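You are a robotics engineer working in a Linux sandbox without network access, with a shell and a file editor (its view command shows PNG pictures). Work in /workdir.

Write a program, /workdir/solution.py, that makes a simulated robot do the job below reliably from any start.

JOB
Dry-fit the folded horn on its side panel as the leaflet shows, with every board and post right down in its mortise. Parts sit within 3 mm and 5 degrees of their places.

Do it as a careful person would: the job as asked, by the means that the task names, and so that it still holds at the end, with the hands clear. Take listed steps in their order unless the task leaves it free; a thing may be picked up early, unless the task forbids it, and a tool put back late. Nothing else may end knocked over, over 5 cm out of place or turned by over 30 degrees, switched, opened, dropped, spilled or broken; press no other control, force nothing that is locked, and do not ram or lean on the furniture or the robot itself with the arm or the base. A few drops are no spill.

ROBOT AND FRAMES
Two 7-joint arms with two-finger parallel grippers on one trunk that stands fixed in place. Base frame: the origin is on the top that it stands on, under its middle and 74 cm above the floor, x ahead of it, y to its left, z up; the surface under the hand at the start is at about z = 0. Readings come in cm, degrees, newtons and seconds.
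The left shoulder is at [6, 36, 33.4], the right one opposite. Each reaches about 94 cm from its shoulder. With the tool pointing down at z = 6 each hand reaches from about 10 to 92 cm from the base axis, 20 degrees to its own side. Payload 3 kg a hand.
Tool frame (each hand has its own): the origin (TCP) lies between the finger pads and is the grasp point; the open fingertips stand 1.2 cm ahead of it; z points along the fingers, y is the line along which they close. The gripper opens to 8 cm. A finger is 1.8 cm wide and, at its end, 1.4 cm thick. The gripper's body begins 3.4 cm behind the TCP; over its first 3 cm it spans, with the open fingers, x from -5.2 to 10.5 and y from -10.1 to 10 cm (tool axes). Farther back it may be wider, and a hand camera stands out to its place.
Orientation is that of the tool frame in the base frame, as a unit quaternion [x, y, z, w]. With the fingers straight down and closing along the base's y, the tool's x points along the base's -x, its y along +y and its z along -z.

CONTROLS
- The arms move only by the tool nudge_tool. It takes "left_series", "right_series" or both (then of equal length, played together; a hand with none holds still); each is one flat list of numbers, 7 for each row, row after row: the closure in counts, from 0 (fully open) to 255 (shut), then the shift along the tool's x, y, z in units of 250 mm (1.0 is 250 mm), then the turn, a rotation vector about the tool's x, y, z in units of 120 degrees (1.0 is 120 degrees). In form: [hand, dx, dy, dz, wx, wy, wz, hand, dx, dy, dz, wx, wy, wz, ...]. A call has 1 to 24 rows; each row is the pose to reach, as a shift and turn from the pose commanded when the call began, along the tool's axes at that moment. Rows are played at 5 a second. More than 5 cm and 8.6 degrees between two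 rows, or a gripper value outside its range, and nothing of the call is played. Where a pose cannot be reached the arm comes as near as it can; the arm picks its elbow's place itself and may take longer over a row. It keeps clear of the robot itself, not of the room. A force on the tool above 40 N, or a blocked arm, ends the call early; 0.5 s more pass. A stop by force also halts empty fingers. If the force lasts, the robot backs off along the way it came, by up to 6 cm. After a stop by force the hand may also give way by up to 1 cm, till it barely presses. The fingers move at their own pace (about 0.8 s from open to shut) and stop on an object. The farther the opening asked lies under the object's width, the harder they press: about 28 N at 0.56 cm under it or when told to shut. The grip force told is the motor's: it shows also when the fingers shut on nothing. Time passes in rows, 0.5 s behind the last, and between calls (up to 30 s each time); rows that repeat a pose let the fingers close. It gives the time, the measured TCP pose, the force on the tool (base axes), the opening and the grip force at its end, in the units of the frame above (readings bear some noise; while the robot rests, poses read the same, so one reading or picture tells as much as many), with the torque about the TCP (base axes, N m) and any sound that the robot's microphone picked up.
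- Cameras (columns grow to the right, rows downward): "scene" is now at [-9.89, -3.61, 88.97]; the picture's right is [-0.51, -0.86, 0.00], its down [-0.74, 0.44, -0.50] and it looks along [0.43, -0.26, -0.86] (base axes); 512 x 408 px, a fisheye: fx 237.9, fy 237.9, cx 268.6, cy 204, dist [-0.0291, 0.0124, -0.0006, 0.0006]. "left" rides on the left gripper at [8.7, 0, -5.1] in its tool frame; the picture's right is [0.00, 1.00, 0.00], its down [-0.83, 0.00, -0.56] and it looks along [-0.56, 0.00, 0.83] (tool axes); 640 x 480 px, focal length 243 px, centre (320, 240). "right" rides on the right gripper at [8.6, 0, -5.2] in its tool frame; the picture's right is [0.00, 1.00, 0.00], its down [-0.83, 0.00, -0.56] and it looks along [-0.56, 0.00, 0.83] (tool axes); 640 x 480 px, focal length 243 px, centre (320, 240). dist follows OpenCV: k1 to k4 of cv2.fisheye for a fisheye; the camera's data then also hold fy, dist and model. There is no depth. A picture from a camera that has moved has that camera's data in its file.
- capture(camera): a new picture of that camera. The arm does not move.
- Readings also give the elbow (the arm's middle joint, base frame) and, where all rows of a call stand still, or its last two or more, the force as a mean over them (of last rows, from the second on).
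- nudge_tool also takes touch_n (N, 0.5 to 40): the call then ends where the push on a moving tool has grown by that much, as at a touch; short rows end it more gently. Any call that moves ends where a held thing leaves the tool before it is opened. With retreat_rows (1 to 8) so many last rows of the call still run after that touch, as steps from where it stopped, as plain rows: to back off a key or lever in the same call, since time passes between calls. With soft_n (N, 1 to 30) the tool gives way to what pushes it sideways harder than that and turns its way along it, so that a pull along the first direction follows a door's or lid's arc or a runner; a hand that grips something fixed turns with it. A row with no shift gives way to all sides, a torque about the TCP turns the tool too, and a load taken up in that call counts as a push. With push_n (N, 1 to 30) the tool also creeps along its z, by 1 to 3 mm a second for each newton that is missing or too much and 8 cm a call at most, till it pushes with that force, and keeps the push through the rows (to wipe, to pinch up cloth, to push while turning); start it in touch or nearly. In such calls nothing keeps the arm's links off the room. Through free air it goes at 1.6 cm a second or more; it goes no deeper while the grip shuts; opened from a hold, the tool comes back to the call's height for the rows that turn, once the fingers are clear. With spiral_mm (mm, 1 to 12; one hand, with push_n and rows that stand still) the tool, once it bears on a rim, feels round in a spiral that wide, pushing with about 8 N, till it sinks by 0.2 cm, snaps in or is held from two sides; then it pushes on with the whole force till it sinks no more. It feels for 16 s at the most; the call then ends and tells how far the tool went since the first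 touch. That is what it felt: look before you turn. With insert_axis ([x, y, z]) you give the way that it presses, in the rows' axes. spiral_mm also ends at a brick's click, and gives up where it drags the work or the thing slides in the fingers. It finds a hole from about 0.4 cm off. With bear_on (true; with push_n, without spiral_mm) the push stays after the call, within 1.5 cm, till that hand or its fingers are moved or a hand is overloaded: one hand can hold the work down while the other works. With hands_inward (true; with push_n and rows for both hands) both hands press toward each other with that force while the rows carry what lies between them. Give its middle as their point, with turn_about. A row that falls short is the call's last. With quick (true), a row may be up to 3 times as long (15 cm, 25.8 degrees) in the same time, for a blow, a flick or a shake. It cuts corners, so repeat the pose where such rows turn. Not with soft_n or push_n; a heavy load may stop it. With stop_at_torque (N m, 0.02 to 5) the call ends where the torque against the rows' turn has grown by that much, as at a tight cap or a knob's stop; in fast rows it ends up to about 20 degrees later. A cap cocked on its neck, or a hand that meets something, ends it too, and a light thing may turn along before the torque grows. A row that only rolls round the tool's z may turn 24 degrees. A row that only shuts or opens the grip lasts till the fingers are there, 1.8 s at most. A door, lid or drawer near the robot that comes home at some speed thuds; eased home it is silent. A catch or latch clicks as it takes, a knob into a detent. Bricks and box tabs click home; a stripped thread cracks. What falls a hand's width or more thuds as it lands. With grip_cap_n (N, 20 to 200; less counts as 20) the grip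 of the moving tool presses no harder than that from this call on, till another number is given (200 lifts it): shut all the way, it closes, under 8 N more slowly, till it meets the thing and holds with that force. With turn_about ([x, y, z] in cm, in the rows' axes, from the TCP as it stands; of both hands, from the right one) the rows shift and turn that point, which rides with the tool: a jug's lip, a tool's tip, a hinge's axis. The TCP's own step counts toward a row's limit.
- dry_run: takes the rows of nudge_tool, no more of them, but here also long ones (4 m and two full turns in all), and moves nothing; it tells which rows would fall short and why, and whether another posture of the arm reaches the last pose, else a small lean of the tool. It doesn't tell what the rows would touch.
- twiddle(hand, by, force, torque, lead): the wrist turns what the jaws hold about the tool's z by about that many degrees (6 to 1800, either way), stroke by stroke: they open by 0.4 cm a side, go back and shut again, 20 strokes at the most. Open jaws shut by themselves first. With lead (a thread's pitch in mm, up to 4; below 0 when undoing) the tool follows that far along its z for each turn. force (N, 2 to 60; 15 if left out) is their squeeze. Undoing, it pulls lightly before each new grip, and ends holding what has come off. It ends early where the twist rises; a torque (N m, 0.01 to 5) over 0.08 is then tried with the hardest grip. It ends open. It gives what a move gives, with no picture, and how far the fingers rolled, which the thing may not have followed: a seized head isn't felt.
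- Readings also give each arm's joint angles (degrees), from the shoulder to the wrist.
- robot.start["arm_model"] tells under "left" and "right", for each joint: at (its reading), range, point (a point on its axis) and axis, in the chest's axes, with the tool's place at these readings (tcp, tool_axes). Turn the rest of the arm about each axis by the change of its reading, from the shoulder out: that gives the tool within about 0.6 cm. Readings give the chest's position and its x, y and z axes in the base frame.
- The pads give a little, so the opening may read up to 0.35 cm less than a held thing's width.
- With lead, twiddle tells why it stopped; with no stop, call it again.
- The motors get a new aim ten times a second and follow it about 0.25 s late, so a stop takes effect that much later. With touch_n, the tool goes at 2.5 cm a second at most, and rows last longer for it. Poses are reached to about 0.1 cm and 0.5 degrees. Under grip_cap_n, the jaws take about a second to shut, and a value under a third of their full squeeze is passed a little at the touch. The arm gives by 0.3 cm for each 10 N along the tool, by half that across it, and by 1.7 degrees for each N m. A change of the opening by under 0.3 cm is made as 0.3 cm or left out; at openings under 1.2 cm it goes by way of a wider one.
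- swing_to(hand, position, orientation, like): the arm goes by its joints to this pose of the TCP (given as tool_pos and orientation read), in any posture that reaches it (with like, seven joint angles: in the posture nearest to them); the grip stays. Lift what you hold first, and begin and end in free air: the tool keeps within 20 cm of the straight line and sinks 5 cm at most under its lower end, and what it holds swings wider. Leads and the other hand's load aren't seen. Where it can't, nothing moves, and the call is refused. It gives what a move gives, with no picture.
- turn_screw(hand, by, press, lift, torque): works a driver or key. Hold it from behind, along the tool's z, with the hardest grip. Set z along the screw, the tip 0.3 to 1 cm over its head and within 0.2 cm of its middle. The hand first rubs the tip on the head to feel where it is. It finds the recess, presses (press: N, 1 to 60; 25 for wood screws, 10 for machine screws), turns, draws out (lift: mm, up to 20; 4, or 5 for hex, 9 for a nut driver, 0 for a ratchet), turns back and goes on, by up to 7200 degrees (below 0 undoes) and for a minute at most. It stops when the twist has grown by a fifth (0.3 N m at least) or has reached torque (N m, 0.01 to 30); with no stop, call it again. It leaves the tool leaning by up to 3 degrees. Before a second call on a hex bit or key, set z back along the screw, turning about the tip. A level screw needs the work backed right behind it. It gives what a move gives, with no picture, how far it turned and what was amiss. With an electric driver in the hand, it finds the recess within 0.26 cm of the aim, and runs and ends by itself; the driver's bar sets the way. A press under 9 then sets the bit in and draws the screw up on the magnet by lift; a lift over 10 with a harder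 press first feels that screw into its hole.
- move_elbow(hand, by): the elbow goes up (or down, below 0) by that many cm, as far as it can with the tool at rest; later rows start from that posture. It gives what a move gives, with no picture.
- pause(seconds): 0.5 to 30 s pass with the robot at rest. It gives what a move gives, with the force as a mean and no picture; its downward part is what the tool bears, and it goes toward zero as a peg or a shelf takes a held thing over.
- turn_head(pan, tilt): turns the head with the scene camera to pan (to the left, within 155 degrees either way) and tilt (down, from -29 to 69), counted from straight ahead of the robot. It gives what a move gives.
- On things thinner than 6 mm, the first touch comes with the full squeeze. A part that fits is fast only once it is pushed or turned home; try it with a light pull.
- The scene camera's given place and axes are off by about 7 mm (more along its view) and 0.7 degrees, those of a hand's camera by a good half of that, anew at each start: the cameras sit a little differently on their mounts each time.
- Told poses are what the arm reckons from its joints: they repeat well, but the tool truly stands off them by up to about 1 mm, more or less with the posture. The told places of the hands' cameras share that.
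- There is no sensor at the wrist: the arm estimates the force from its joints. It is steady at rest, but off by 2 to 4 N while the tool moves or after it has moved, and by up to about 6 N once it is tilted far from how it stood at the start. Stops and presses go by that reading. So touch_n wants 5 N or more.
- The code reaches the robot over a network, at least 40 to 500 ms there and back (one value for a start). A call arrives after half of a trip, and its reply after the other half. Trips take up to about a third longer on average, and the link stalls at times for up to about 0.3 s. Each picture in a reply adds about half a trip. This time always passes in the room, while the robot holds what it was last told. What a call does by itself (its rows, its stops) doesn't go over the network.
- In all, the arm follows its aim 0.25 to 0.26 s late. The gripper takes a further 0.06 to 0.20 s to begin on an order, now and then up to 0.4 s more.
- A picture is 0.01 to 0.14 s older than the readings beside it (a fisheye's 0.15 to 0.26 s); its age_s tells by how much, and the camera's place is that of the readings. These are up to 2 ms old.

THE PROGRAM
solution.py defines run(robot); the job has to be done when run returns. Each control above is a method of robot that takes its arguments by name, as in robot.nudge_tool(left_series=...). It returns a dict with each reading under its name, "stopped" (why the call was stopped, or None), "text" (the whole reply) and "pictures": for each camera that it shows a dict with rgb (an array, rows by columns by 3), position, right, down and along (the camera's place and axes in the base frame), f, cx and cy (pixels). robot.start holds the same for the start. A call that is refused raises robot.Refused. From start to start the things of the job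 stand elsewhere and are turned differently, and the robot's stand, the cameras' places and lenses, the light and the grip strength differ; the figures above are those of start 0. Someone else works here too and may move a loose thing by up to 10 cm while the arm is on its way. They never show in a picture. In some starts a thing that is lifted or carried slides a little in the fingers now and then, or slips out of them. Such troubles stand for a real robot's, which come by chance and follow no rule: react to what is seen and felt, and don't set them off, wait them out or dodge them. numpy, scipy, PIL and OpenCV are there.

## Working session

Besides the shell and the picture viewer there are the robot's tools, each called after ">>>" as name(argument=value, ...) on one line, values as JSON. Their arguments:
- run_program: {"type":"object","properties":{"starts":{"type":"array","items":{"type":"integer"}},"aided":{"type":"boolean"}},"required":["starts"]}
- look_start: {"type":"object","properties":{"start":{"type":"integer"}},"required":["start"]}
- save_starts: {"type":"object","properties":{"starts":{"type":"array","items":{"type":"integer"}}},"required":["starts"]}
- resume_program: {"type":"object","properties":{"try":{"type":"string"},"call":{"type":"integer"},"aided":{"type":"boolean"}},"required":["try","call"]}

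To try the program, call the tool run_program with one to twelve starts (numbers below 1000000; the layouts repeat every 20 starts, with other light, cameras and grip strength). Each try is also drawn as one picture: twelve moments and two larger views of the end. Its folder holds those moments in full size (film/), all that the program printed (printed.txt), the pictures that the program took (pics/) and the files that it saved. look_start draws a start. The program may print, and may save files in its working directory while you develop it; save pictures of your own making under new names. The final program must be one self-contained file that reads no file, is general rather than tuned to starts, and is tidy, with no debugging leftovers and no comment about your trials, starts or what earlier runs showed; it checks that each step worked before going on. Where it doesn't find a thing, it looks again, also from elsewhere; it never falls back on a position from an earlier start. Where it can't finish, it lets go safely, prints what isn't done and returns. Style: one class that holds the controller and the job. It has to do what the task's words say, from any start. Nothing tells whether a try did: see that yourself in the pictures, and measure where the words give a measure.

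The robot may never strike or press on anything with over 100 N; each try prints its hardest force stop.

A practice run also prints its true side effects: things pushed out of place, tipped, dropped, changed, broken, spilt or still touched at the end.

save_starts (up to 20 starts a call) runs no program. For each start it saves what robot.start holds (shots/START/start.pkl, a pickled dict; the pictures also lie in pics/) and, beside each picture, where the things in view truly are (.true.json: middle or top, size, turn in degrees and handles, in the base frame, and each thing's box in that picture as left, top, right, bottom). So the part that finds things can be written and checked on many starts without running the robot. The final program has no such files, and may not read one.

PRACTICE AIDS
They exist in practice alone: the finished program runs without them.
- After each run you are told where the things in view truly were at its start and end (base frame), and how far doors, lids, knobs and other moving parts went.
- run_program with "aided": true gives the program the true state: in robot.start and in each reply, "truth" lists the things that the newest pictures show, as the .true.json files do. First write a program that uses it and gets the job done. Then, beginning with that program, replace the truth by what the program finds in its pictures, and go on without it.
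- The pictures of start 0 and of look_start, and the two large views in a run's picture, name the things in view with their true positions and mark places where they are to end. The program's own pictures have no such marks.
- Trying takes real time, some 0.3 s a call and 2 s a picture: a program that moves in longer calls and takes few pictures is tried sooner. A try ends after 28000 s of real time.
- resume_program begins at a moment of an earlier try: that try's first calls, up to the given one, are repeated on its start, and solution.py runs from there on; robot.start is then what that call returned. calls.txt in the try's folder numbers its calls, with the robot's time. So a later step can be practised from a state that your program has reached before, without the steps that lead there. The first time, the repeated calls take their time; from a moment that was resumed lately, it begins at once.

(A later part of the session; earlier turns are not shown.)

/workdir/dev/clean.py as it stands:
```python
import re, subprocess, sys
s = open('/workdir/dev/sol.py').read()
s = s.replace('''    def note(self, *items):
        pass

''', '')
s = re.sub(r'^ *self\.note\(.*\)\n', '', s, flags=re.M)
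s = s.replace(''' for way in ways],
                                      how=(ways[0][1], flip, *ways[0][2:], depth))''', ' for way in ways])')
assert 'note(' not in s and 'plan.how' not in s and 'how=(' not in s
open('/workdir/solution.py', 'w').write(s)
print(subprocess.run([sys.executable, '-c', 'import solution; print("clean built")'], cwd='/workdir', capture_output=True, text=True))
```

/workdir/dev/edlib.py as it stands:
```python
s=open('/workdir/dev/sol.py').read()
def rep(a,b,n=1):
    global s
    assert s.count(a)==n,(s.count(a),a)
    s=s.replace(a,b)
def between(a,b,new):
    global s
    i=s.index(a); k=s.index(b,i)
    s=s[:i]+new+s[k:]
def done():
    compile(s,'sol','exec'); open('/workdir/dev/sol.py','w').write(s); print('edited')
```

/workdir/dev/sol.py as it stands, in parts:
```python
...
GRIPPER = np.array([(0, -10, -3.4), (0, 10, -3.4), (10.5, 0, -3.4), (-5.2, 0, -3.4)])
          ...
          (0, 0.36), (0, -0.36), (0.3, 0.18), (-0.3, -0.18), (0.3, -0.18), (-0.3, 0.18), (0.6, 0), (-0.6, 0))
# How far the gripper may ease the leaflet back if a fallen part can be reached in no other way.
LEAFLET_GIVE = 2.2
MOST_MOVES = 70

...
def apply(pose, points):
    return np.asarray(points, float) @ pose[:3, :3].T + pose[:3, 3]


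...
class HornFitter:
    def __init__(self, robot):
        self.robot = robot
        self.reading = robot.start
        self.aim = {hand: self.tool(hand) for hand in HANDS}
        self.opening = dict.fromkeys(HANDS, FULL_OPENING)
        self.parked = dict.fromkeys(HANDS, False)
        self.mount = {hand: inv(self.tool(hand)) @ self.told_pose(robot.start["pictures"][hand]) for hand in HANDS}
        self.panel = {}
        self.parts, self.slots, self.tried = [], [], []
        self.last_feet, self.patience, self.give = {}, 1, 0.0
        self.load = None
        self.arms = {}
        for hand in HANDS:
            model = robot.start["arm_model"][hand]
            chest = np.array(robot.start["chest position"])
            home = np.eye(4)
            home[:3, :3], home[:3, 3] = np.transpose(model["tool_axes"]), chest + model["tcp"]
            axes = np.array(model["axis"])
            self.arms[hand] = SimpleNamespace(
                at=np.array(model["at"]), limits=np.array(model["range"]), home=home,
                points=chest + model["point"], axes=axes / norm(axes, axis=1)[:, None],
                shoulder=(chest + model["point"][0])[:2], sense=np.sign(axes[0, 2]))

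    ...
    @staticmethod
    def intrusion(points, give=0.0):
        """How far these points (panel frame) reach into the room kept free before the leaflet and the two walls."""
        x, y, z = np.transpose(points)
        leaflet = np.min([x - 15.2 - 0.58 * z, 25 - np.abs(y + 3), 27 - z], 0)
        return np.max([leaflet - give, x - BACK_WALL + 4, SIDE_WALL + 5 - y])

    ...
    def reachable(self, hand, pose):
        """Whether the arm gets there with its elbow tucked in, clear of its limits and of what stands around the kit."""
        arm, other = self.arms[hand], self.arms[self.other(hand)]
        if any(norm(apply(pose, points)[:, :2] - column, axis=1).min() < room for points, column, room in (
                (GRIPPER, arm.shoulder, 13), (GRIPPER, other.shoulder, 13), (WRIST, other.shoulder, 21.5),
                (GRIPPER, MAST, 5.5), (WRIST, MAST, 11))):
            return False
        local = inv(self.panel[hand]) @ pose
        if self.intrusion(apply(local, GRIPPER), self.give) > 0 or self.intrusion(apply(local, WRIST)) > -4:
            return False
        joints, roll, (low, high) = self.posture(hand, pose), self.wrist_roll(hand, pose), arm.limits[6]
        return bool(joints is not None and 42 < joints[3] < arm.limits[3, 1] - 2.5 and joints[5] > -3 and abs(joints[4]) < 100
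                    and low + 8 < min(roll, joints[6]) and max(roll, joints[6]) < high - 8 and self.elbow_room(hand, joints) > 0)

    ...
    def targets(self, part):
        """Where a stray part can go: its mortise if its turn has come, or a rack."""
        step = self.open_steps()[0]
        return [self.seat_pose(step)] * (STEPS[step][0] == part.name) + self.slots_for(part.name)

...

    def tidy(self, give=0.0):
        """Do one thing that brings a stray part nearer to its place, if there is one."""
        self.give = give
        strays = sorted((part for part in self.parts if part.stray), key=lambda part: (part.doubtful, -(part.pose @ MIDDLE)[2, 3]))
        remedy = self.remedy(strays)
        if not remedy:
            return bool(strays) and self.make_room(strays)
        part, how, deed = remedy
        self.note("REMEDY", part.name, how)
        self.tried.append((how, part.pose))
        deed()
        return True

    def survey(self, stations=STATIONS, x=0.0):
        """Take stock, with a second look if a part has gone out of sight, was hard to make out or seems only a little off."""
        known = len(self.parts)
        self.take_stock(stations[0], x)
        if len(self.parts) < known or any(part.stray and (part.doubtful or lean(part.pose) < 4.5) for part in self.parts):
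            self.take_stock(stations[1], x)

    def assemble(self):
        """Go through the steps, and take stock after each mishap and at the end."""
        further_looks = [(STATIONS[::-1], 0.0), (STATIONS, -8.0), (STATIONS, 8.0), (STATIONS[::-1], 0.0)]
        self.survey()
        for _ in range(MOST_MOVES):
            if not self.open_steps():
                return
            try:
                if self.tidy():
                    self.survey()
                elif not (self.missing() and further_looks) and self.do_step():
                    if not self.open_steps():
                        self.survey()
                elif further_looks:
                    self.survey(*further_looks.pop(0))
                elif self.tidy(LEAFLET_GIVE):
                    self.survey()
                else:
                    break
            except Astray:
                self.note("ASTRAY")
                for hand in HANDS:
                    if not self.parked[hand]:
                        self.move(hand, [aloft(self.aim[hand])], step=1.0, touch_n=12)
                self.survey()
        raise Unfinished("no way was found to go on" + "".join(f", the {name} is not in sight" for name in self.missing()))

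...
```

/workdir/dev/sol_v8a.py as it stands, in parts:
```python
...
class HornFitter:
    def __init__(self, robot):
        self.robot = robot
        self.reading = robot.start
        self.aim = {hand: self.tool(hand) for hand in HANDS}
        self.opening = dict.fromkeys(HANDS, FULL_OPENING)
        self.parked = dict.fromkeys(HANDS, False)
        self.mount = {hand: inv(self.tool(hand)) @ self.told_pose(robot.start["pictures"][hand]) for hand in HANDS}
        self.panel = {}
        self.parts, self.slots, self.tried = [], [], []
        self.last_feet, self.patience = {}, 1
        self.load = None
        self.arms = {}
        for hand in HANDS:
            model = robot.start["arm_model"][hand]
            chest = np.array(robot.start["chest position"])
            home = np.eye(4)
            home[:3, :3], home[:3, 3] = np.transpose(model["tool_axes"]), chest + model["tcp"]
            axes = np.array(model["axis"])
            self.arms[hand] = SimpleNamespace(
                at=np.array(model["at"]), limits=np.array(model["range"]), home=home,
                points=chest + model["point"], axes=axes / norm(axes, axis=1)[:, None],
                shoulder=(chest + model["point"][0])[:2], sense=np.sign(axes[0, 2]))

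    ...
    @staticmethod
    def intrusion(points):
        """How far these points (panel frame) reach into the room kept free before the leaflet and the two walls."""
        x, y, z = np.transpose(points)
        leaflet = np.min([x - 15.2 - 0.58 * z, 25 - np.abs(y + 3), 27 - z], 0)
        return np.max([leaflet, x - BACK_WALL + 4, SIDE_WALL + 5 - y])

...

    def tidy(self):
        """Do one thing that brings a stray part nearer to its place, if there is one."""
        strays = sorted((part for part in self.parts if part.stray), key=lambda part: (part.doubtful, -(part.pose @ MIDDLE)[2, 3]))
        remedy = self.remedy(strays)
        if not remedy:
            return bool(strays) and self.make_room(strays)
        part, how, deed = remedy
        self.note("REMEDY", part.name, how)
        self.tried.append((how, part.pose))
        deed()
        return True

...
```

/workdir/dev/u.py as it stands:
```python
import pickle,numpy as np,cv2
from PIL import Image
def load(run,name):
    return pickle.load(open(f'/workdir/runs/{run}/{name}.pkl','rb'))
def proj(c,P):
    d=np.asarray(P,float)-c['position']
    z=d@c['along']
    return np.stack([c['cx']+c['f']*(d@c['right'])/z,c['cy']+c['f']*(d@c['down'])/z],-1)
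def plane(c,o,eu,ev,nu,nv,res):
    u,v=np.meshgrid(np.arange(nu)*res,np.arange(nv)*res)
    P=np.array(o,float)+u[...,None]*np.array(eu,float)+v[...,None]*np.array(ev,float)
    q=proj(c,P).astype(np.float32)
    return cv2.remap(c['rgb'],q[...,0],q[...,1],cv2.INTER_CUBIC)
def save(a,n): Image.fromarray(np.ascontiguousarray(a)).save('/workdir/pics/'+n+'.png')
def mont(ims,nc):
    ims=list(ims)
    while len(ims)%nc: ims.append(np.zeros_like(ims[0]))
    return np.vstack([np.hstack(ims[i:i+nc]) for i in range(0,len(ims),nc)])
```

```bash
cd /workdir/dev; cat > e.py <<'EOF'
exec(open('edlib.py').read())
rep('''# How far the gripper may ease the leaflet back if a fallen part can be reached in no other way.
LEAFLET_GIVE = 2.2
''','')
rep('self.last_feet, self.patience, self.give = {}, 1, 0.0','self.last_feet, self.patience = {}, 1')
rep('def intrusion(points, give=0.0):','def intrusion(points):')
rep('np.max([leaflet - give, x','np.max([leaflet, x')
rep('self.intrusion(apply(local, GRIPPER), self.give) > 0','self.intrusion(apply(local, GRIPPER)) > 0')
rep('def tidy(self, give=0.0):','def tidy(self):')
rep('        self.give = give\n','')
rep('''                elif self.tidy(LEAFLET_GIVE):
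                    self.survey()
''','')
done()
EOF
python3 e.py; cp sol.py sol_v9.py; python3 clean.py; cp ../solution.py final_v9.py; cd ..; grep -n "give\b\|GIVE" solution.py; awk 'length>135' solution.py | wc -l
python3 - <<'EOF'
import ast,re,collections
s=open('/workdir/solution.py').read()
t=ast.parse(s)
names=collections.Counter(re.findall(r'[A-Za-z_][A-Za-z_0-9]*',s))
for n in ast.walk(t):
    if isinstance(n,(ast.FunctionDef,ast.ClassDef)) and names[n.name]<2: print('unused def',n.name)
for n in t.body:
    if isinstance(n,ast.Assign):
        for x in ast.walk(n.targets[0]):
            if isinstance(x,ast.Name) and names[x.id]<2: print('unused const',x.id)
    if isinstance(n,(ast.Import,ast.ImportFrom)):
        for a in n.names:
            if names[a.asname or a.name]<2: print('unused import',a.name)
for f in ast.walk(t):
    if isinstance(f,ast.FunctionDef):
        st={x.id for x in ast.walk(f) if isinstance(x,ast.Name) and isinstance(x.ctx,ast.Store)}|{a.arg for a in f.args.args}
        ld={x.id for x in ast.walk(f) if isinstance(x,ast.Name) and isinstance(x.ctx,ast.Load)}
        u=st-ld-{'_','self'}
        if u: print(f.name,u)
EOF
grep -n "open(\|print(\|truth" solution.py; md5sum solution.py
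```

```text
edited
210:        """The joint angles that give this pose after the least motion of the free joints, or None."""
224:        """The joint angles that give this pose with the elbow tucked in, straight over the arm, or None."""
0
unused def __init__
1079:    def room_to_open(self, part, pose, grasp):
1119:            return (end or allowed(grasp)) and self.room_to_open(part, ends[end], grasp)
1765:            print("All boards and posts are down in their mortises.")
1767:            print(f"Stopped: {trouble}. Not fitted: {', '.join(STEPS[step][0] for step in self.open_steps())}.")
86f8182602e33daa07778be8216a4efd  solution.py
```

>>> run_program(starts=[220,221,222,223,224,225,226,227,228,229])

```text
start 220: the program ran to its end; ended at 671 s after 423 calls; force stops 0; side effects: none; picture: runs/061_start220/film.png
truly, at the start (base frame, cm): spine board middle [39.0, 11.4, 5.0], turned 0.0 degrees; long divider middle [39.0, 4.2, 5.0], turned 0.0 degrees; medium divider middle [39.0, -48.2, 5.0], turned 0.0 degrees; short divider middle [34.0, -44.6, 5.0], turned 0.0 degrees; deflector board middle [34.0, 0.6, 5.0], turned 0.0 degrees; baffle board middle [39.0, -51.8, 5.0], turned 0.0 degrees; end board middle [39.0, 7.8, 5.0], turned 0.0 degrees; end board middle [39.0, -55.4, 5.0], turned 0.0 degrees; beech brace post middle [46.0, 0.6, 5.0], turned 90.0 degrees; beech brace post middle [46.0, -44.6, 5.0], turned 90.0 degrees; leaflet middle [62.9, -22.7, 13.3], turned -89.0 degrees; mortised side panel middle [39.0, -22.0, 0.8], turned -90.0 degrees; ceramic resistor middle [47.5, 26.0, 1.5], turned -90.0 degrees; red capacitor middle [47.6, 34.0, 2.5], turned -90.0 degrees
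truly, at the end (base frame, cm): spine board middle [48.9, -22.0, 5.3], turned 90.0 degrees; long divider middle [38.0, -16.0, 5.3], turned 0.0 degrees; medium divider middle [41.4, -19.9, 5.3], turned 5.0 degrees; short divider middle [35.6, -25.6, 5.3], turned 5.0 degrees; deflector board middle [45.2, -32.1, 5.3], turned 45.0 degrees; baffle board middle [29.2, -17.7, 5.3], turned -90.0 degrees; end board middle [39.0, -8.1, 5.3], turned 0.0 degrees; end board middle [39.1, -35.9, 5.3], turned -180.0 degrees; beech brace post middle [33.6, -31.0, 5.3], turned 91.0 degrees; beech brace post middle [42.6, -12.1, 5.3], turned 89.0 degrees; crossover board middle [39.0, 57.0, 2.7], turned -90.0 degrees; leaflet middle [63.8, 57.0, 13.3], turned -90.0 degrees; large copper coil middle [47.0, 79.0, 1.3], turned 90.0 degrees
All boards and posts are down in their mortises.

start 221: the program ran to its end; ended at 607 s after 367 calls; force stops 0; side effects: none; picture: runs/061_start221/film.png
truly, at the start (base frame, cm): spine board middle [34.0, 11.4, 5.0], turned 0.0 degrees; long divider middle [34.0, 4.2, 5.0], turned 0.0 degrees; medium divider middle [34.0, -48.2, 5.0], turned 0.0 degrees; short divider middle [29.0, -44.6, 5.0], turned 0.0 degrees; deflector board middle [29.0, 0.6, 5.0], turned 0.0 degrees; baffle board middle [34.0, -51.8, 5.0], turned 0.0 degrees; end board middle [34.0, 7.8, 5.0], turned 0.0 degrees; end board middle [34.0, -55.4, 5.0], turned 0.0 degrees; beech brace post middle [41.0, 0.6, 5.0], turned 90.0 degrees; beech brace post middle [41.0, -44.6, 5.0], turned 90.0 degrees; leaflet middle [59.3, -29.3, 13.3], turned -89.0 degrees; ceramic resistor middle [42.5, 26.0, 1.5], turned -90.0 degrees; mortised side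 panel middle [34.0, -22.0, 0.8], turned -90.0 degrees; ceramic resistor middle [36.8, 26.0, 1.5], turned -90.0 degrees; red capacitor middle [42.6, 34.0, 2.5], turned -90.0 degrees; terminal plug middle [31.1, 26.0, 1.7], turned -90.0 degrees
truly, at the end (base frame, cm): spine board middle [43.9, -22.0, 5.3], turned 90.0 degrees; long divider middle [32.9, -16.0, 5.3], turned 0.0 degrees; medium divider middle [36.3, -19.9, 5.3], turned 5.0 degrees; short divider middle [30.5, -25.5, 5.3], turned 5.0 degrees; deflector board middle [40.1, -32.1, 5.3], turned 45.0 degrees; baffle board middle [24.1, -17.7, 5.3], turned -90.0 degrees; end board middle [34.1, -35.8, 5.3], turned 0.0 degrees; end board middle [34.0, -8.1, 5.3], turned 0.0 degrees; beech brace post middle [28.5, -31.0, 5.3], turned 90.0 degrees; beech brace post middle [37.5, -12.1, 5.3], turned 90.0 degrees; leaflet middle [58.8, 57.0, 13.3], turned -90.0 degrees; crossover board middle [34.0, 57.0, 2.7], turned -90.0 degrees; large copper coil middle [42.0, 79.0, 1.3], turned 90.0 degrees
All boards and posts are down in their mortises.

start 222: the program ran to its end; ended at 674 s after 380 calls; force stops 0; side effects: none; picture: runs/061_start222/film.png
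truly, at the start (base frame, cm): spine board middle [29.0, 16.4, 5.0], turned 0.0 degrees; long divider middle [29.0, 9.2, 5.0], turned 0.0 degrees; medium divider middle [29.0, -43.2, 5.0], turned 0.0 degrees; short divider middle [24.0, -39.6, 5.0], turned 0.0 degrees; deflector board middle [24.0, 5.6, 5.0], turned 0.0 degrees; baffle board middle [29.0, -46.8, 5.0], turned 0.0 degrees; end board middle [29.0, 12.8, 5.0], turned 0.0 degrees; end board middle [29.0, -50.4, 5.0], turned 0.0 degrees; beech brace post middle [36.0, 5.6, 5.0], turned 90.0 degrees; beech brace post middle [36.0, -39.6, 5.0], turned 90.0 degrees; leaflet middle [54.3, -14.0, 13.3], turned -90.0 degrees; ceramic resistor middle [37.5, 31.0, 1.5], turned -90.0 degrees; red capacitor middle [37.6, 39.0, 2.5], turned -90.0 degrees; ceramic resistor middle [31.8, 31.0, 1.5], turned -90.0 degrees; yellow capacitor middle [31.9, 39.0, 2.2], turned -90.0 degrees; mortised side panel middle [29.0, -17.0, 0.8], turned -90.0 degrees
truly, at the end (base frame, cm): spine board middle [38.9, -17.0, 5.3], turned 90.0 degrees; long divider middle [27.9, -11.1, 5.3], turned 0.0 degrees; medium divider middle [31.3, -14.9, 5.3], turned 5.0 degrees; short divider middle [25.5, -20.6, 5.3], turned 5.0 degrees; deflector board middle [35.2, -27.1, 5.3], turned 45.0 degrees; baffle board middle [19.2, -12.7, 5.3], turned -90.0 degrees; end board middle [29.0, -30.9, 5.3], turned 0.0 degrees; end board middle [29.1, -3.2, 5.3], turned 0.0 degrees; beech brace post middle [23.5, -26.0, 5.3], turned 91.0 degrees; beech brace post middle [32.5, -7.1, 5.3], turned 89.0 degrees; leaflet middle [53.9, 62.0, 13.3], turned -90.0 degrees; crossover board middle [29.0, 62.0, 2.7], turned -90.0 degrees; red capacitor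 middle [37.6, 39.0, 2.5], turned -90.0 degrees; yellow capacitor middle [31.9, 39.0, 2.2], turned -90.0 degrees
All boards and posts are down in their mortises.

start 223: the program ran to its end; ended at 868 s after 467 calls; force stops 0; side effects: none; picture: runs/061_start223/film.png
truly, at the start (base frame, cm): spine board middle [39.0, 26.4, 5.0], turned 0.0 degrees; long divider middle [39.0, 19.2, 5.0], turned 0.0 degrees; medium divider middle [39.0, -33.2, 5.0], turned 0.0 degrees; short divider middle [34.0, -29.6, 5.0], turned 0.0 degrees; deflector board middle [34.0, 15.6, 5.0], turned 0.0 degrees; baffle board middle [39.0, -36.8, 5.0], turned 0.0 degrees; end board middle [39.0, 22.8, 5.0], turned 0.0 degrees; end board middle [39.0, -40.4, 5.0], turned 0.0 degrees; beech brace post middle [46.0, 15.6, 5.0], turned 90.0 degrees; beech brace post middle [46.0, -29.6, 5.0], turned 90.0 degrees; leaflet middle [63.8, -5.1, 13.3], turned -93.0 degrees; ceramic resistor middle [47.5, 41.0, 1.5], turned -90.0 degrees; red capacitor middle [47.6, 49.0, 2.5], turned -90.0 degrees; ceramic resistor middle [41.8, 41.0, 1.5], turned -90.0 degrees; yellow capacitor middle [41.9, 49.0, 2.2], turned -90.0 degrees; mortised side panel middle [39.0, -7.0, 0.8], turned -90.0 degrees
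truly, at the end (base frame, cm): spine board middle [48.9, -7.0, 5.3], turned 90.0 degrees; long divider middle [37.9, -1.1, 5.3], turned 0.0 degrees; medium divider middle [41.3, -4.9, 5.3], turned 5.0 degrees; short divider middle [35.5, -10.6, 5.3], turned 5.0 degrees; deflector board middle [45.1, -17.1, 5.3], turned 45.0 degrees; baffle board middle [29.2, -2.7, 5.3], turned -90.0 degrees; end board middle [39.0, 6.9, 5.3], turned 0.0 degrees; end board middle [39.0, -20.9, 5.3], turned 0.0 degrees; beech brace post middle [33.5, -16.0, 5.3], turned 49.0 degrees; beech brace post middle [42.5, 2.9, 5.3], turned 89.0 degrees; blue capacitor middle [36.0, 49.0, 2.0], turned -90.0 degrees; yellow capacitor middle [41.9, 49.0, 2.2], turned -90.0 degrees; cartridge fuse middle [30.3, 49.0, 1.8], turned -90.0 degrees; crossover board middle [39.0, 72.0, 2.7], turned -90.0 degrees; red capacitor middle [47.6, 49.0, 2.5], turned -90.0 degrees; leaflet middle [63.9, 72.0, 13.3], turned -90.0 degrees
All boards and posts are down in their mortises.

start 224: the program ran to its end; ended at 634 s after 358 calls; force stops 0; side effects: none; picture: runs/061_start224/film.png
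truly, at the start (base frame, cm): spine board middle [39.0, 6.4, 5.0], turned 0.0 degrees; long divider middle [39.0, -0.8, 5.0], turned 0.0 degrees; medium divider middle [39.0, -53.2, 5.0], turned 0.0 degrees; short divider middle [34.0, -49.6, 5.0], turned 0.0 degrees; deflector board middle [34.0, -4.4, 5.0], turned 0.0 degrees; baffle board middle [39.0, -56.8, 5.0], turned 0.0 degrees; end board middle [39.0, 2.8, 5.0], turned 0.0 degrees; end board middle [39.0, -60.4, 5.0], turned 0.0 degrees; beech brace post middle [46.0, -4.4, 5.0], turned 90.0 degrees; beech brace post middle [46.0, -49.6, 5.0], turned 90.0 degrees; ceramic resistor middle [47.5, 21.0, 1.5], turned -90.0 degrees; leaflet middle [63.0, -30.1, 13.3], turned -89.0 degrees; ceramic resistor middle [41.8, 21.0, 1.5], turned -90.0 degrees; red capacitor middle [47.6, 29.0, 2.5], turned -90.0 degrees; mortised side panel middle [39.0, -27.0, 0.8], turned -90.0 degrees; yellow capacitor middle [41.9, 29.0, 2.2], turned -90.0 degrees
truly, at the end (base frame, cm): spine board middle [48.9, -27.0, 5.3], turned 90.0 degrees; long divider middle [37.9, -21.0, 5.3], turned 0.0 degrees; medium divider middle [41.2, -24.9, 5.3], turned 5.0 degrees; short divider middle [35.5, -30.6, 5.3], turned 5.0 degrees; deflector board middle [45.1, -37.1, 5.3], turned 45.0 degrees; baffle board middle [29.2, -22.7, 5.3], turned -90.0 degrees; end board middle [39.0, -13.2, 5.3], turned 0.0 degrees; end board middle [39.0, -40.8, 5.3], turned 0.0 degrees; beech brace post middle [33.5, -36.0, 5.3], turned 91.0 degrees; beech brace post middle [42.5, -17.1, 5.3], turned 89.0 degrees; crossover board middle [39.0, 52.0, 2.7], turned -90.0 degrees; large copper coil middle [47.0, 74.0, 1.3], turned 90.0 degrees;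 leaflet middle [63.8, 52.0, 13.3], turned -90.0 degrees
All boards and posts are down in their mortises.

start 225: the program ran to its end; ended at 615 s after 367 calls; force stops 0; side effects: none; picture: runs/061_start225/film.png
truly, at the start (base frame, cm): spine board middle [34.0, 21.4, 5.0], turned 0.0 degrees; long divider middle [34.0, 14.2, 5.0], turned 0.0 degrees; medium divider middle [34.0, -38.2, 5.0], turned 0.0 degrees; short divider middle [29.0, -34.6, 5.0], turned 0.0 degrees; deflector board middle [29.0, 10.6, 5.0], turned 0.0 degrees; baffle board middle [34.0, -41.8, 5.0], turned 0.0 degrees; end board middle [34.0, 17.8, 5.0], turned 0.0 degrees; end board middle [34.0, -45.4, 5.0], turned 0.0 degrees; beech brace post middle [41.0, 10.6, 5.0], turned 90.0 degrees; beech brace post middle [41.0, -34.6, 5.0], turned 90.0 degrees; leaflet middle [59.2, -5.2, 13.3], turned -90.0 degrees; mortised side panel middle [34.0, -12.0, 0.8], turned -90.0 degrees; ceramic resistor middle [42.5, 36.0, 1.5], turned -90.0 degrees; ceramic resistor middle [36.8, 36.0, 1.5], turned -90.0 degrees; red capacitor middle [42.6, 44.0, 2.5], turned -90.0 degrees; terminal plug middle [31.1, 36.0, 1.7], turned -90.0 degrees
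truly, at the end (base frame, cm): spine board middle [43.9, -12.0, 5.3], turned 90.0 degrees; long divider middle [32.9, -6.1, 5.3], turned 0.0 degrees; medium divider middle [36.3, -9.9, 5.3], turned 5.0 degrees; short divider middle [30.5, -15.6, 5.3], turned 5.0 degrees; deflector board middle [40.1, -22.1, 5.3], turned 46.0 degrees; baffle board middle [24.2, -7.7, 5.3], turned -90.0 degrees; end board middle [34.0, 1.8, 5.3], turned 0.0 degrees; end board middle [34.1, -25.8, 5.3], turned 0.0 degrees; beech brace post middle [28.6, -21.0, 5.3], turned 90.0 degrees; beech brace post middle [37.5, -2.1, 5.3], turned 89.0 degrees; leaflet middle [58.8, 67.0, 13.3], turned -90.0 degrees; crossover board middle [34.0, 67.0, 2.7], turned -90.0 degrees; yellow capacitor middle [36.8, 44.0, 2.2], turned -90.0 degrees; red capacitor middle [42.6, 44.0, 2.5], turned -90.0 degrees; blue capacitor middle [31.0, 44.0, 2.0], turned -90.0 degrees; cartridge fuse middle [25.3, 44.0, 1.8], turned -90.0 degrees
All boards and posts are down in their mortises.

start 226: the program ran to its end; ended at 1033 s after 552 calls; force stops 0; side effects: none; picture: runs/061_start226/film.png
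truly, at the start (base frame, cm): spine board middle [29.0, 16.4, 5.0], turned 0.0 degrees; long divider middle [29.0, 9.2, 5.0], turned 0.0 degrees; medium divider middle [29.0, -43.2, 5.0], turned 0.0 degrees; short divider middle [24.0, -39.6, 5.0], turned 0.0 degrees; deflector board middle [24.0, 5.6, 5.0], turned 0.0 degrees; baffle board middle [29.0, -46.8, 5.0], turned 0.0 degrees; end board middle [29.0, 12.8, 5.0], turned 0.0 degrees; end board middle [29.0, -50.4, 5.0], turned 0.0 degrees; beech brace post middle [36.0, 5.6, 5.0], turned 90.0 degrees; beech brace post middle [36.0, -39.6, 5.0], turned 90.0 degrees; leaflet middle [54.7, -16.2, 13.3], turned -91.0 degrees; ceramic resistor middle [37.5, 31.0, 1.5], turned -90.0 degrees; ceramic resistor middle [31.8, 31.0, 1.5], turned -90.0 degrees; red capacitor middle [37.6, 39.0, 2.5], turned -90.0 degrees; yellow capacitor middle [31.8, 39.0, 2.2], turned -90.0 degrees; mortised side panel middle [29.0, -17.0, 0.8], turned -90.0 degrees
truly, at the end (base frame, cm): spine board middle [38.9, -17.0, 5.3], turned -90.0 degrees; long divider middle [27.9, -11.1, 5.3], turned 0.0 degrees; medium divider middle [31.3, -14.9, 5.3], turned 5.0 degrees; short divider middle [25.5, -20.6, 5.3], turned 5.0 degrees; deflector board middle [35.1, -27.1, 5.3], turned 45.0 degrees; baffle board middle [19.2, -12.7, 5.3], turned -90.0 degrees; end board middle [29.0, -30.9, 5.3], turned 0.0 degrees; end board middle [29.0, -3.2, 5.3], turned 0.0 degrees; beech brace post middle [23.5, -26.0, 5.3], turned 90.0 degrees; beech brace post middle [32.5, -7.1, 5.3], turned 90.0 degrees; leaflet middle [53.8, 62.0, 13.3], turned -90.0 degrees; crossover board middle [29.0, 62.0, 2.7], turned -90.0 degrees; red capacitor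 middle [37.6, 39.0, 2.5], turned -90.0 degrees; yellow capacitor middle [31.8, 39.0, 2.2], turned -90.0 degrees
All boards and posts are down in their mortises.

start 227: the program ran to its end; ended at 576 s after 364 calls; force stops 0; side effects: none; picture: runs/061_start227/film.png
truly, at the start (base frame, cm): spine board middle [34.0, 6.4, 5.0], turned 0.0 degrees; long divider middle [34.0, -0.8, 5.0], turned 0.0 degrees; medium divider middle [34.0, -53.2, 5.0], turned 0.0 degrees; short divider middle [29.0, -49.6, 5.0], turned 0.0 degrees; deflector board middle [29.0, -4.4, 5.0], turned 0.0 degrees; baffle board middle [34.0, -56.8, 5.0], turned 0.0 degrees; end board middle [34.0, 2.8, 5.0], turned 0.0 degrees; end board middle [34.0, -60.4, 5.0], turned 0.0 degrees; beech brace post middle [41.0, -4.4, 5.0], turned 90.0 degrees; beech brace post middle [41.0, -49.6, 5.0], turned 90.0 degrees; ceramic resistor middle [42.5, 21.0, 1.5], turned -90.0 degrees; ceramic resistor middle [36.8, 21.0, 1.5], turned -90.0 degrees; leaflet middle [59.1, -27.7, 13.3], turned -92.0 degrees; red capacitor middle [42.6, 29.0, 2.5], turned -90.0 degrees; yellow capacitor middle [36.9, 29.0, 2.2], turned -90.0 degrees; mortised side panel middle [34.0, -27.0, 0.8], turned -90.0 degrees
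truly, at the end (base frame, cm): spine board middle [43.9, -27.0, 5.3], turned 90.0 degrees; long divider middle [32.9, -21.1, 5.3], turned 0.0 degrees; medium divider middle [36.3, -24.9, 5.3], turned 5.0 degrees; short divider middle [30.5, -30.6, 5.3], turned 5.0 degrees; deflector board middle [40.1, -37.2, 5.3], turned 45.0 degrees; baffle board middle [24.2, -22.7, 5.3], turned -90.0 degrees; end board middle [34.0, -13.2, 5.3], turned 0.0 degrees; end board middle [34.0, -40.9, 5.3], turned 0.0 degrees; beech brace post middle [28.5, -36.0, 5.3], turned 90.0 degrees; beech brace post middle [37.5, -17.1, 5.3], turned 90.0 degrees; leaflet middle [58.8, 52.0, 13.3], turned -90.0 degrees; crossover board middle [34.0, 52.0, 2.7], turned -90.0 degrees; large copper coil middle [42.0, 74.0, 1.3], turned 90.0 degrees; small copper coil middle [42.0, 82.5, 1.0], turned 90.0 degrees
All boards and posts are down in their mortises.

start 228: the program ran to its end; ended at 604 s after 356 calls; force stops 0; side effects: none; picture: runs/061_start228/film.png
truly, at the start (base frame, cm): spine board middle [39.0, 6.4, 5.0], turned 0.0 degrees; long divider middle [39.0, -0.8, 5.0], turned 0.0 degrees; medium divider middle [39.0, -53.2, 5.0], turned 0.0 degrees; short divider middle [34.0, -49.6, 5.0], turned 0.0 degrees; deflector board middle [34.0, -4.4, 5.0], turned 0.0 degrees; baffle board middle [39.0, -56.8, 5.0], turned 0.0 degrees; end board middle [39.0, 2.8, 5.0], turned 0.0 degrees; end board middle [39.0, -60.4, 5.0], turned 0.0 degrees; beech brace post middle [46.0, -4.4, 5.0], turned 90.0 degrees; beech brace post middle [46.0, -49.6, 5.0], turned 90.0 degrees; ceramic resistor middle [47.5, 21.0, 1.5], turned -90.0 degrees; leaflet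 middle [63.4, -28.1, 13.3], turned -90.0 degrees; ceramic resistor middle [41.8, 21.0, 1.5], turned -90.0 degrees; terminal plug middle [36.1, 21.0, 1.7], turned -90.0 degrees; mortised side panel middle [39.0, -27.0, 0.8], turned -90.0 degrees; red capacitor middle [47.6, 29.0, 2.5], turned -90.0 degrees
truly, at the end (base frame, cm): spine board middle [48.9, -27.0, 5.3], turned 90.0 degrees; long divider middle [37.9, -21.1, 5.3], turned 0.0 degrees; medium divider middle [41.3, -24.9, 5.3], turned 5.0 degrees; short divider middle [35.5, -30.6, 5.3], turned 5.0 degrees; deflector board middle [45.2, -37.1, 5.3], turned 45.0 degrees; baffle board middle [29.2, -22.7, 5.3], turned -90.0 degrees; end board middle [39.0, -13.2, 5.3], turned 0.0 degrees; end board middle [39.0, -40.9, 5.3], turned 0.0 degrees; beech brace post middle [33.5, -36.0, 5.3], turned 90.0 degrees; beech brace post middle [42.5, -17.1, 5.3], turned 90.0 degrees; crossover board middle [39.0, 52.0, 2.7], turned -90.0 degrees; large copper coil middle [47.0, 74.0, 1.3], turned 90.0 degrees; leaflet middle [63.9, 52.0, 13.3], turned -90.0 degrees
All boards and posts are down in their mortises.

start 229: the program ran to its end; ended at 549 s after 330 calls; force stops 0; side effects: none; picture: runs/061_start229/film.png
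truly, at the start (base frame, cm): spine board middle [39.0, 21.4, 5.0], turned 0.0 degrees; long divider middle [39.0, 14.2, 5.0], turned 0.0 degrees; medium divider middle [39.0, -38.2, 5.0], turned 0.0 degrees; short divider middle [34.0, -34.6, 5.0], turned 0.0 degrees; deflector board middle [34.0, 10.6, 5.0], turned 0.0 degrees; baffle board middle [39.0, -41.8, 5.0], turned 0.0 degrees; end board middle [39.0, 17.8, 5.0], turned 0.0 degrees; end board middle [39.0, -45.4, 5.0], turned 0.0 degrees; beech brace post middle [46.0, 10.6, 5.0], turned 90.0 degrees; beech brace post middle [46.0, -34.6, 5.0], turned 90.0 degrees; leaflet middle [63.7, -13.9, 13.3], turned -87.0 degrees; ceramic resistor middle [47.5, 36.0, 1.5], turned -90.0 degrees; mortised side panel middle [39.0, -12.0, 0.8], turned -90.0 degrees; ceramic resistor middle [41.8, 36.0, 1.5], turned -90.0 degrees; red capacitor middle [47.6, 44.0, 2.5], turned -90.0 degrees; terminal plug middle [36.1, 36.0, 1.7], turned -90.0 degrees
truly, at the end (base frame, cm): spine board middle [48.9, -12.0, 5.3], turned 90.0 degrees; long divider middle [37.9, -6.0, 5.3], turned 0.0 degrees; medium divider middle [41.3, -9.9, 5.3], turned 5.0 degrees; short divider middle [35.5, -15.6, 5.3], turned 5.0 degrees; deflector board middle [45.1, -22.1, 5.3], turned 45.0 degrees; baffle board middle [29.2, -7.7, 5.3], turned -90.0 degrees; end board middle [39.0, 1.9, 5.3], turned 0.0 degrees; end board middle [39.0, -25.8, 5.3], turned 0.0 degrees; beech brace post middle [42.5, -2.1, 5.3], turned 90.0 degrees; beech brace post middle [33.5, -21.0, 5.3], turned 90.0 degrees; crossover board middle [39.0, 67.0, 2.7], turned -90.0 degrees; leaflet middle [63.8, 67.0, 13.3], turned -90.0 degrees; blue capacitor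 middle [36.0, 44.0, 2.0], turned -90.0 degrees; yellow capacitor middle [41.8, 44.0, 2.2], turned -90.0 degrees; cartridge fuse middle [30.3, 44.0, 1.8], turned -90.0 degrees; red capacitor middle [47.6, 44.0, 2.5], turned -90.0 degrees
All boards and posts are down in their mortises.
```

```bash
cd /workdir; ls runs/061_start226 runs/061_start226/film | head -40; cat dev/ev.sh; sed -n 1,12p runs/061_start226/calls.txt | cut -c1-220; grep -c . runs/061_start22*/calls.txt
```

```text
runs/061_start226:
calls.txt
film
film.png
pics
printed.txt
solution.py

runs/061_start226/film:
00_0s.png
01_43s.png
02_68s.png
03_134s.png
04_193s.png
05_250s.png
06_353s.png
07_442s.png
08_608s.png
09_834s.png
10_927s.png
11_1033s.png
# ev.sh RUN [FROM] [TO] [width]: main events
awk -v a=${2:-0} -v b=${3:-9999} '{match($0,/#[0-9]+/); k=substr($0,RSTART+1,RLENGTH-1)+0; if (k>=a && k<=b) print}' /workdir/runs/$1/notes.txt | grep "REMEDY\|ASTRAY\|plan \|pinch\|near\|in air\|STOP\|MAKE\|found\|INJECT \|SLID" | grep -v "STOP.*\(insert\|pinch_up\).*as much as was asked" | sed 's/np.float64//g; s/stopped in row/row/; s/the force on the tool changed by as much as was asked.*/touch/; s/; the commanded.*//; s/, approached as far.*//; s/ (hand on some.*//; s/^\[[0-9]*s /[/' | tr -s ' ' | cut -c1-${4:-110} | uniq -c | sed 's/^ *1 //; s/^ *//'
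1 3.9 s nudge_tool
2 5.7 s swing_to
3 7.7 s nudge_tool
4 7.9 s capture
5 11.1 s nudge_tool
6 11.4 s capture
7 13.9 s nudge_tool
8 15.6 s swing_to
9 15.8 s capture
10 19.8 s nudge_tool
11 20.1 s capture
12 23.1 s nudge_tool
runs/061_start220/calls.txt:423
runs/061_start221/calls.txt:367
runs/061_start222/calls.txt:380
runs/061_start223/calls.txt:467
runs/061_start224/calls.txt:358
runs/061_start225/calls.txt:367
runs/061_start226/calls.txt:552
runs/061_start227/calls.txt:364
runs/061_start228/calls.txt:356
runs/061_start229/calls.txt:330
```

View /workdir/runs/061_start226/film.png

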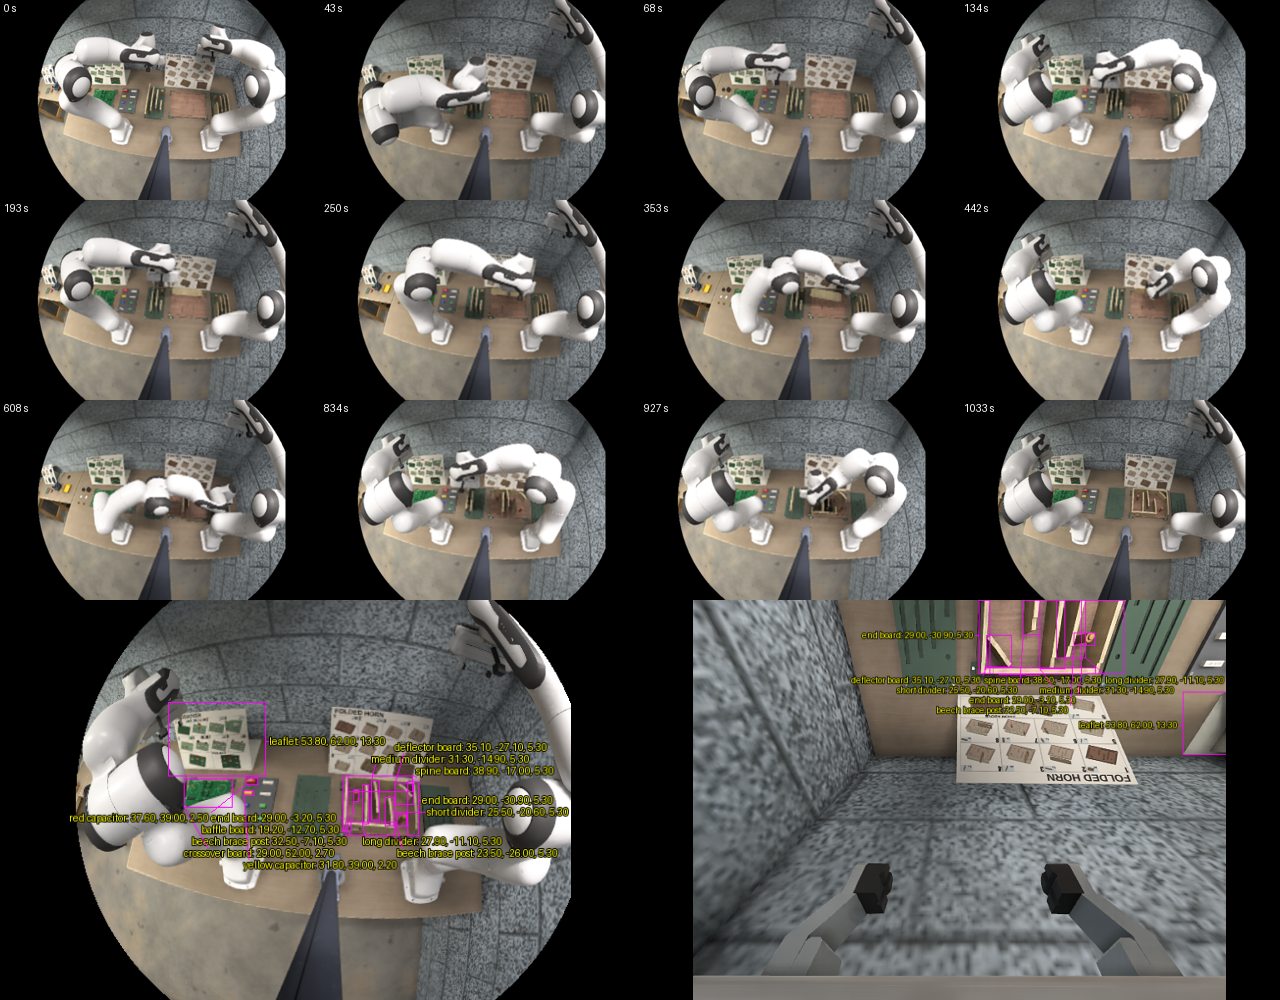

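View /workdir/runs/061_start223/film.png

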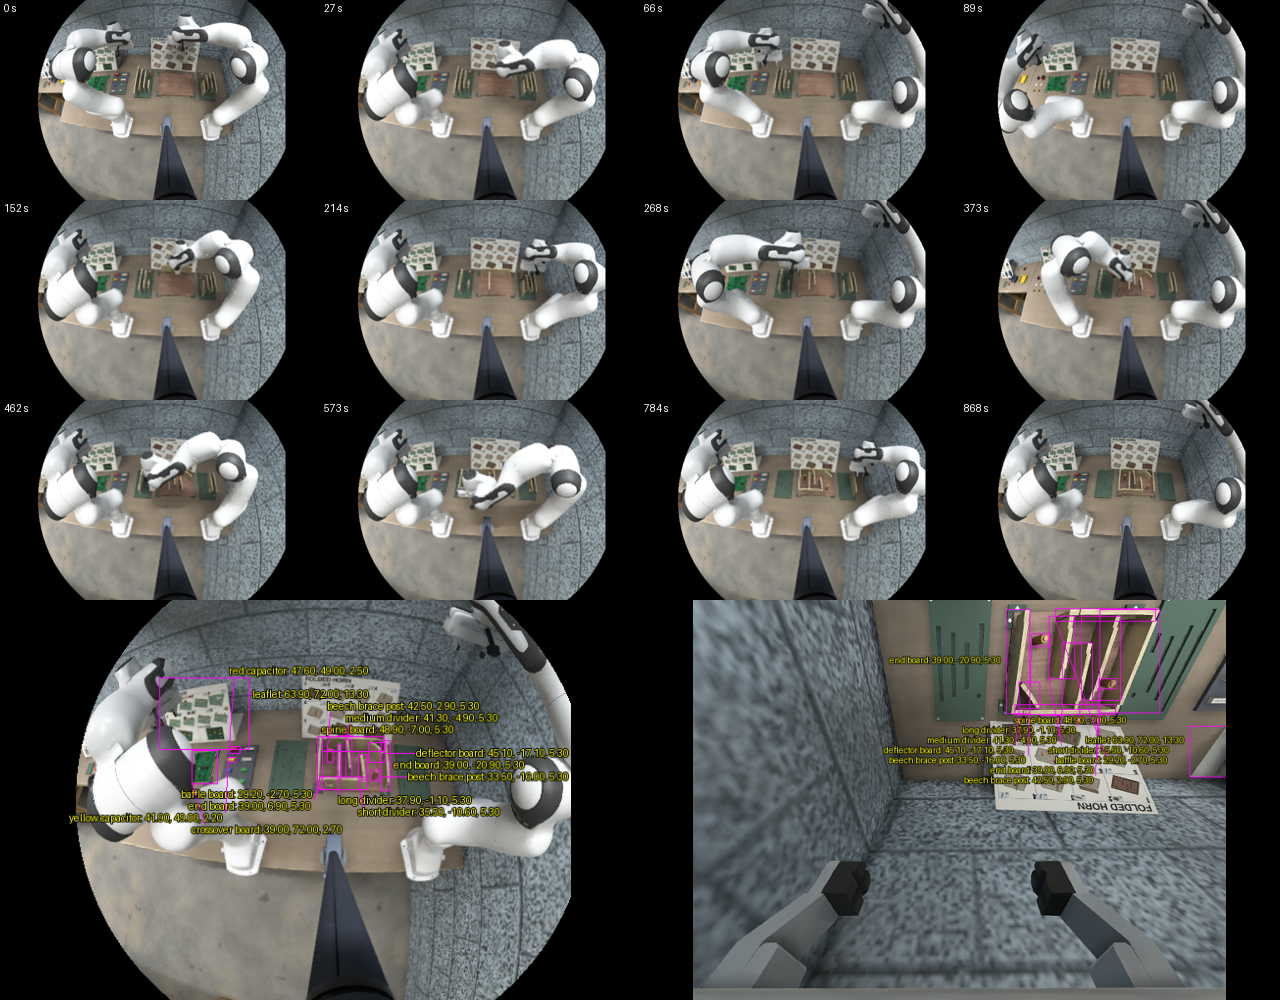

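```bash
cd /workdir; cat dev/mv.py; ls runs/061_start226/pics | grep png | tr '\n' ' ' | cut -c1-1800; echo; ls runs/061_start223/pics | grep png | wc -l; for s in 220 221 222 223 224 225 226 227 228 229; do echo $s $(grep -c capture runs/061_start$s/calls.txt); done; grep capture runs/061_start223/calls.txt | awk '{printf "%d:%s/%d ", NR, $1, $2}'
```

```text
import sys,glob,os
from u import *
run=sys.argv[1] if sys.argv[1]!='-' else max(os.listdir('/workdir/runs'))
fs=sorted((f for f in glob.glob(f'/workdir/runs/{run}/pics/*.png') if not os.path.basename(f).startswith('000')),key=lambda f:int(os.path.basename(f).split('_')[0]))
ks=[int(k) for k in sys.argv[2].split(',')]; sc=float(sys.argv[3]) if len(sys.argv)>3 else 0.7
ims=[]
for k in ks:
    a=np.array(Image.open(fs[k-1]).convert('RGB'))
    if a.shape[1]==640: a=a[::-1,::-1]
    a=cv2.resize(a,(int(640*sc),int(480*sc)),interpolation=cv2.INTER_AREA); cv2.putText(a,str(k),(5,20),0,0.6,(255,0,0),2); ims.append(a)
save(mont(ims,min(len(ims),3 if sc>0.55 else 4)),'a'); print(run,len(fs))
000_left.png 000_right.png 000_scene.png 005_right.png 008_right.png 011_right.png 014_right.png 016_right.png 019_right.png 029_left.png 032_left.png 034_left.png 037_left.png 040_left.png 042_left.png 045_left.png 047_left.png 049_left.png 052_left.png 054_left.png 056_left.png 059_left.png 067_right.png 069_right.png 072_right.png 076_right.png 083_right.png 091_right.png 093_right.png 095_right.png 099_right.png 101_right.png 103_right.png 105_right.png 111_left.png 113_left.png 116_left.png 118_left.png 132_left.png 134_left.png 137_left.png 139_left.png 141_left.png 143_left.png 145_left.png 149_left.png 157_right.png 159_right.png 161_right.png 175_right.png 177_right.png 179_right.png 181_right.png 185_right.png 187_right.png 189_right.png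 196_left.png 198_left.png 200_left.png 202_left.png 205_left.png 207_left.png 209_left.png 221_right.png 239_right.png 242_right.png 244_right.png 248_right.png 250_right.png 255_right.png 262_right.png 265_right.png 267_right.png 270_right.png 273_right.png 275_right.png 277_right.png 279_right.png 285_left.png 288_left.png 290_left.png 292_left.png 294_left.png 300_left.png 303_left.png 306_left.png 310_left.png 317_left.png 324_right.png 330_right.png 333_right.png 335_right.png 339_right.png 346_right.png 352_left.png 359_left.png 362_left.png 364_left.png 368_left.png 374_left.png 378_left.png 384_left.png 387_left.png 389_left.png 393_left.png 400_left.png 406_right.png 412_right.png 415_right.png 417_right.png 422_right.png 429_right.png 436_left.png 443_left.png 446_left.png 448_left.png 452_left.png 459_left.png 466_right.png 472_right.png 475_right.png 477_right.png 481_right.png 489_right.png 495_left.png 501_left.png 504_left.png 506_left.png 510_left.png 518_left.png 524_right.png 530_right.png 533_right.png 535_r

137
220 115
221 100
222 100
223 134
224 100
225 99
226 150
227 100
228 100
229 93
1:4/7 2:6/11 3:8/14 4:10/18 5:12/21 6:14/27 7:21/44 8:23/47 9:25/51 10:27/54 11:29/59 12:31/64 13:34/68 14:36/70 15:38/72 16:40/75 17:42/78 18:44/80 19:47/84 20:52/96 21:54/98 22:56/100 23:59/135 24:65/144 25:68/152 26:70/155 27:74/162 28:80/171 29:82/175 30:88/185 31:91/191 32:93/195 33:97/201 34:103/211 35:106/216 36:112/226 37:115/232 38:117/236 39:121/242 40:128/253 41:135/271 42:141/281 43:144/287 44:146/290 45:150/297 46:156/306 47:158/309 48:164/319 49:167/325 50:169/329 51:173/335 52:179/344 53:182/351 54:188/361 55:191/367 56:193/371 57:197/377 58:203/387 59:205/389 60:211/399 61:216/408 62:218/410 63:220/413 64:222/415 65:224/418 66:226/420 67:228/422 68:230/424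 69:235/436 70:237/439 71:239/441 72:241/455 73:243/457 74:245/459 75:265/513 76:267/515 77:269/517 78:271/520 79:273/522 80:275/525 81:277/527 82:282/538 83:284/540 84:286/542 85:288/545 86:293/567 87:295/569 88:297/570 89:307/599 90:321/625 91:324/632 92:326/635 93:330/642 94:337/653 95:339/657 96:341/659 97:343/661 98:345/663 99:347/666 100:349/668 101:351/671 102:353/673 103:359/685 104:361/688 105:363/690 106:367/700 107:373/709 108:376/717 109:378/721 110:382/727 111:390/740 112:392/745 113:398/755 114:401/761 115:403/764 116:407/771 117:413/780 118:416/786 119:422/796 120:425/803 121:427/806 122:431/813 123:437/822 124:439/824 125:441/827 126:443/829 127:445/832 128:448/836 129:450/838 130:452/840 131:459/855 132:461/857 133:463/859 134:465/861 
```

```bash
cd /workdir/dev; python3 mv.py 061_start223 58,59,60,62,66,72,73,77,82,86,89,91 0.5; cp ../pics/a.png ../pics/s223.png; python3 mv.py 061_start226 23,24,25,26,27,29,33,36,38,44,53,62 0.5; cp ../pics/a.png ../pics/s226.png;  python3 mv.py 061_start220 90,92,94,96,98,100,102,104,106,108,110,112 0.5; cp ../pics/a.png ../pics/s220.png; grep capture ../runs/061_start220/calls.txt | awk '{printf "%d:%s/%d ", NR, $1, $2}'
```

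```text
061_start223 134
061_start226 150
061_start220 115
1:4/7 2:6/10 3:8/12 4:10/16 5:12/19 6:14/23 7:20/38 8:22/40 9:24/44 10:26/46 11:28/51 12:30/54 13:32/56 14:34/57 15:36/59 16:38/61 17:40/63 18:42/65 19:44/66 20:50/78 21:52/80 22:54/81 23:57/117 24:63/125 25:66/131 26:68/134 27:72/139 28:78/147 29:80/150 30:86/159 31:89/164 32:91/167 33:95/172 34:102/181 35:105/186 36:111/194 37:114/199 38:116/202 39:120/207 40:127/216 41:129/219 42:135/227 43:138/232 44:140/235 45:144/240 46:150/247 47:153/251 48:159/260 49:162/265 50:164/268 51:168/273 52:175/282 53:178/288 54:184/296 55:187/302 56:189/304 57:193/310 58:199/317 59:204/328 60:210/336 61:213/342 62:215/345 63:219/350 64:225/358 65:232/378 66:238/385 67:241/393 68:243/395 69:247/400 70:254/409 71:260/422 72:266/430 73:271/441 74:273/443 75:277/448 76:283/456 77:285/460 78:291/468 79:294/473 80:296/476 81:300/481 82:306/489 83:311/500 84:317/508 85:322/515 86:324/516 87:326/518 88:328/521 89:330/522 90:332/524 91:334/525 92:339/535 93:341/536 94:343/538 95:345/540 96:350/558 97:352/560 98:354/561 99:365/588 100:380/613 101:383/619 102:385/622 103:389/628 104:396/636 105:398/639 106:400/641 107:402/643 108:404/644 109:406/647 110:408/648 111:410/650 112:412/651 113:418/663 114:420/665 115:422/666 
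```

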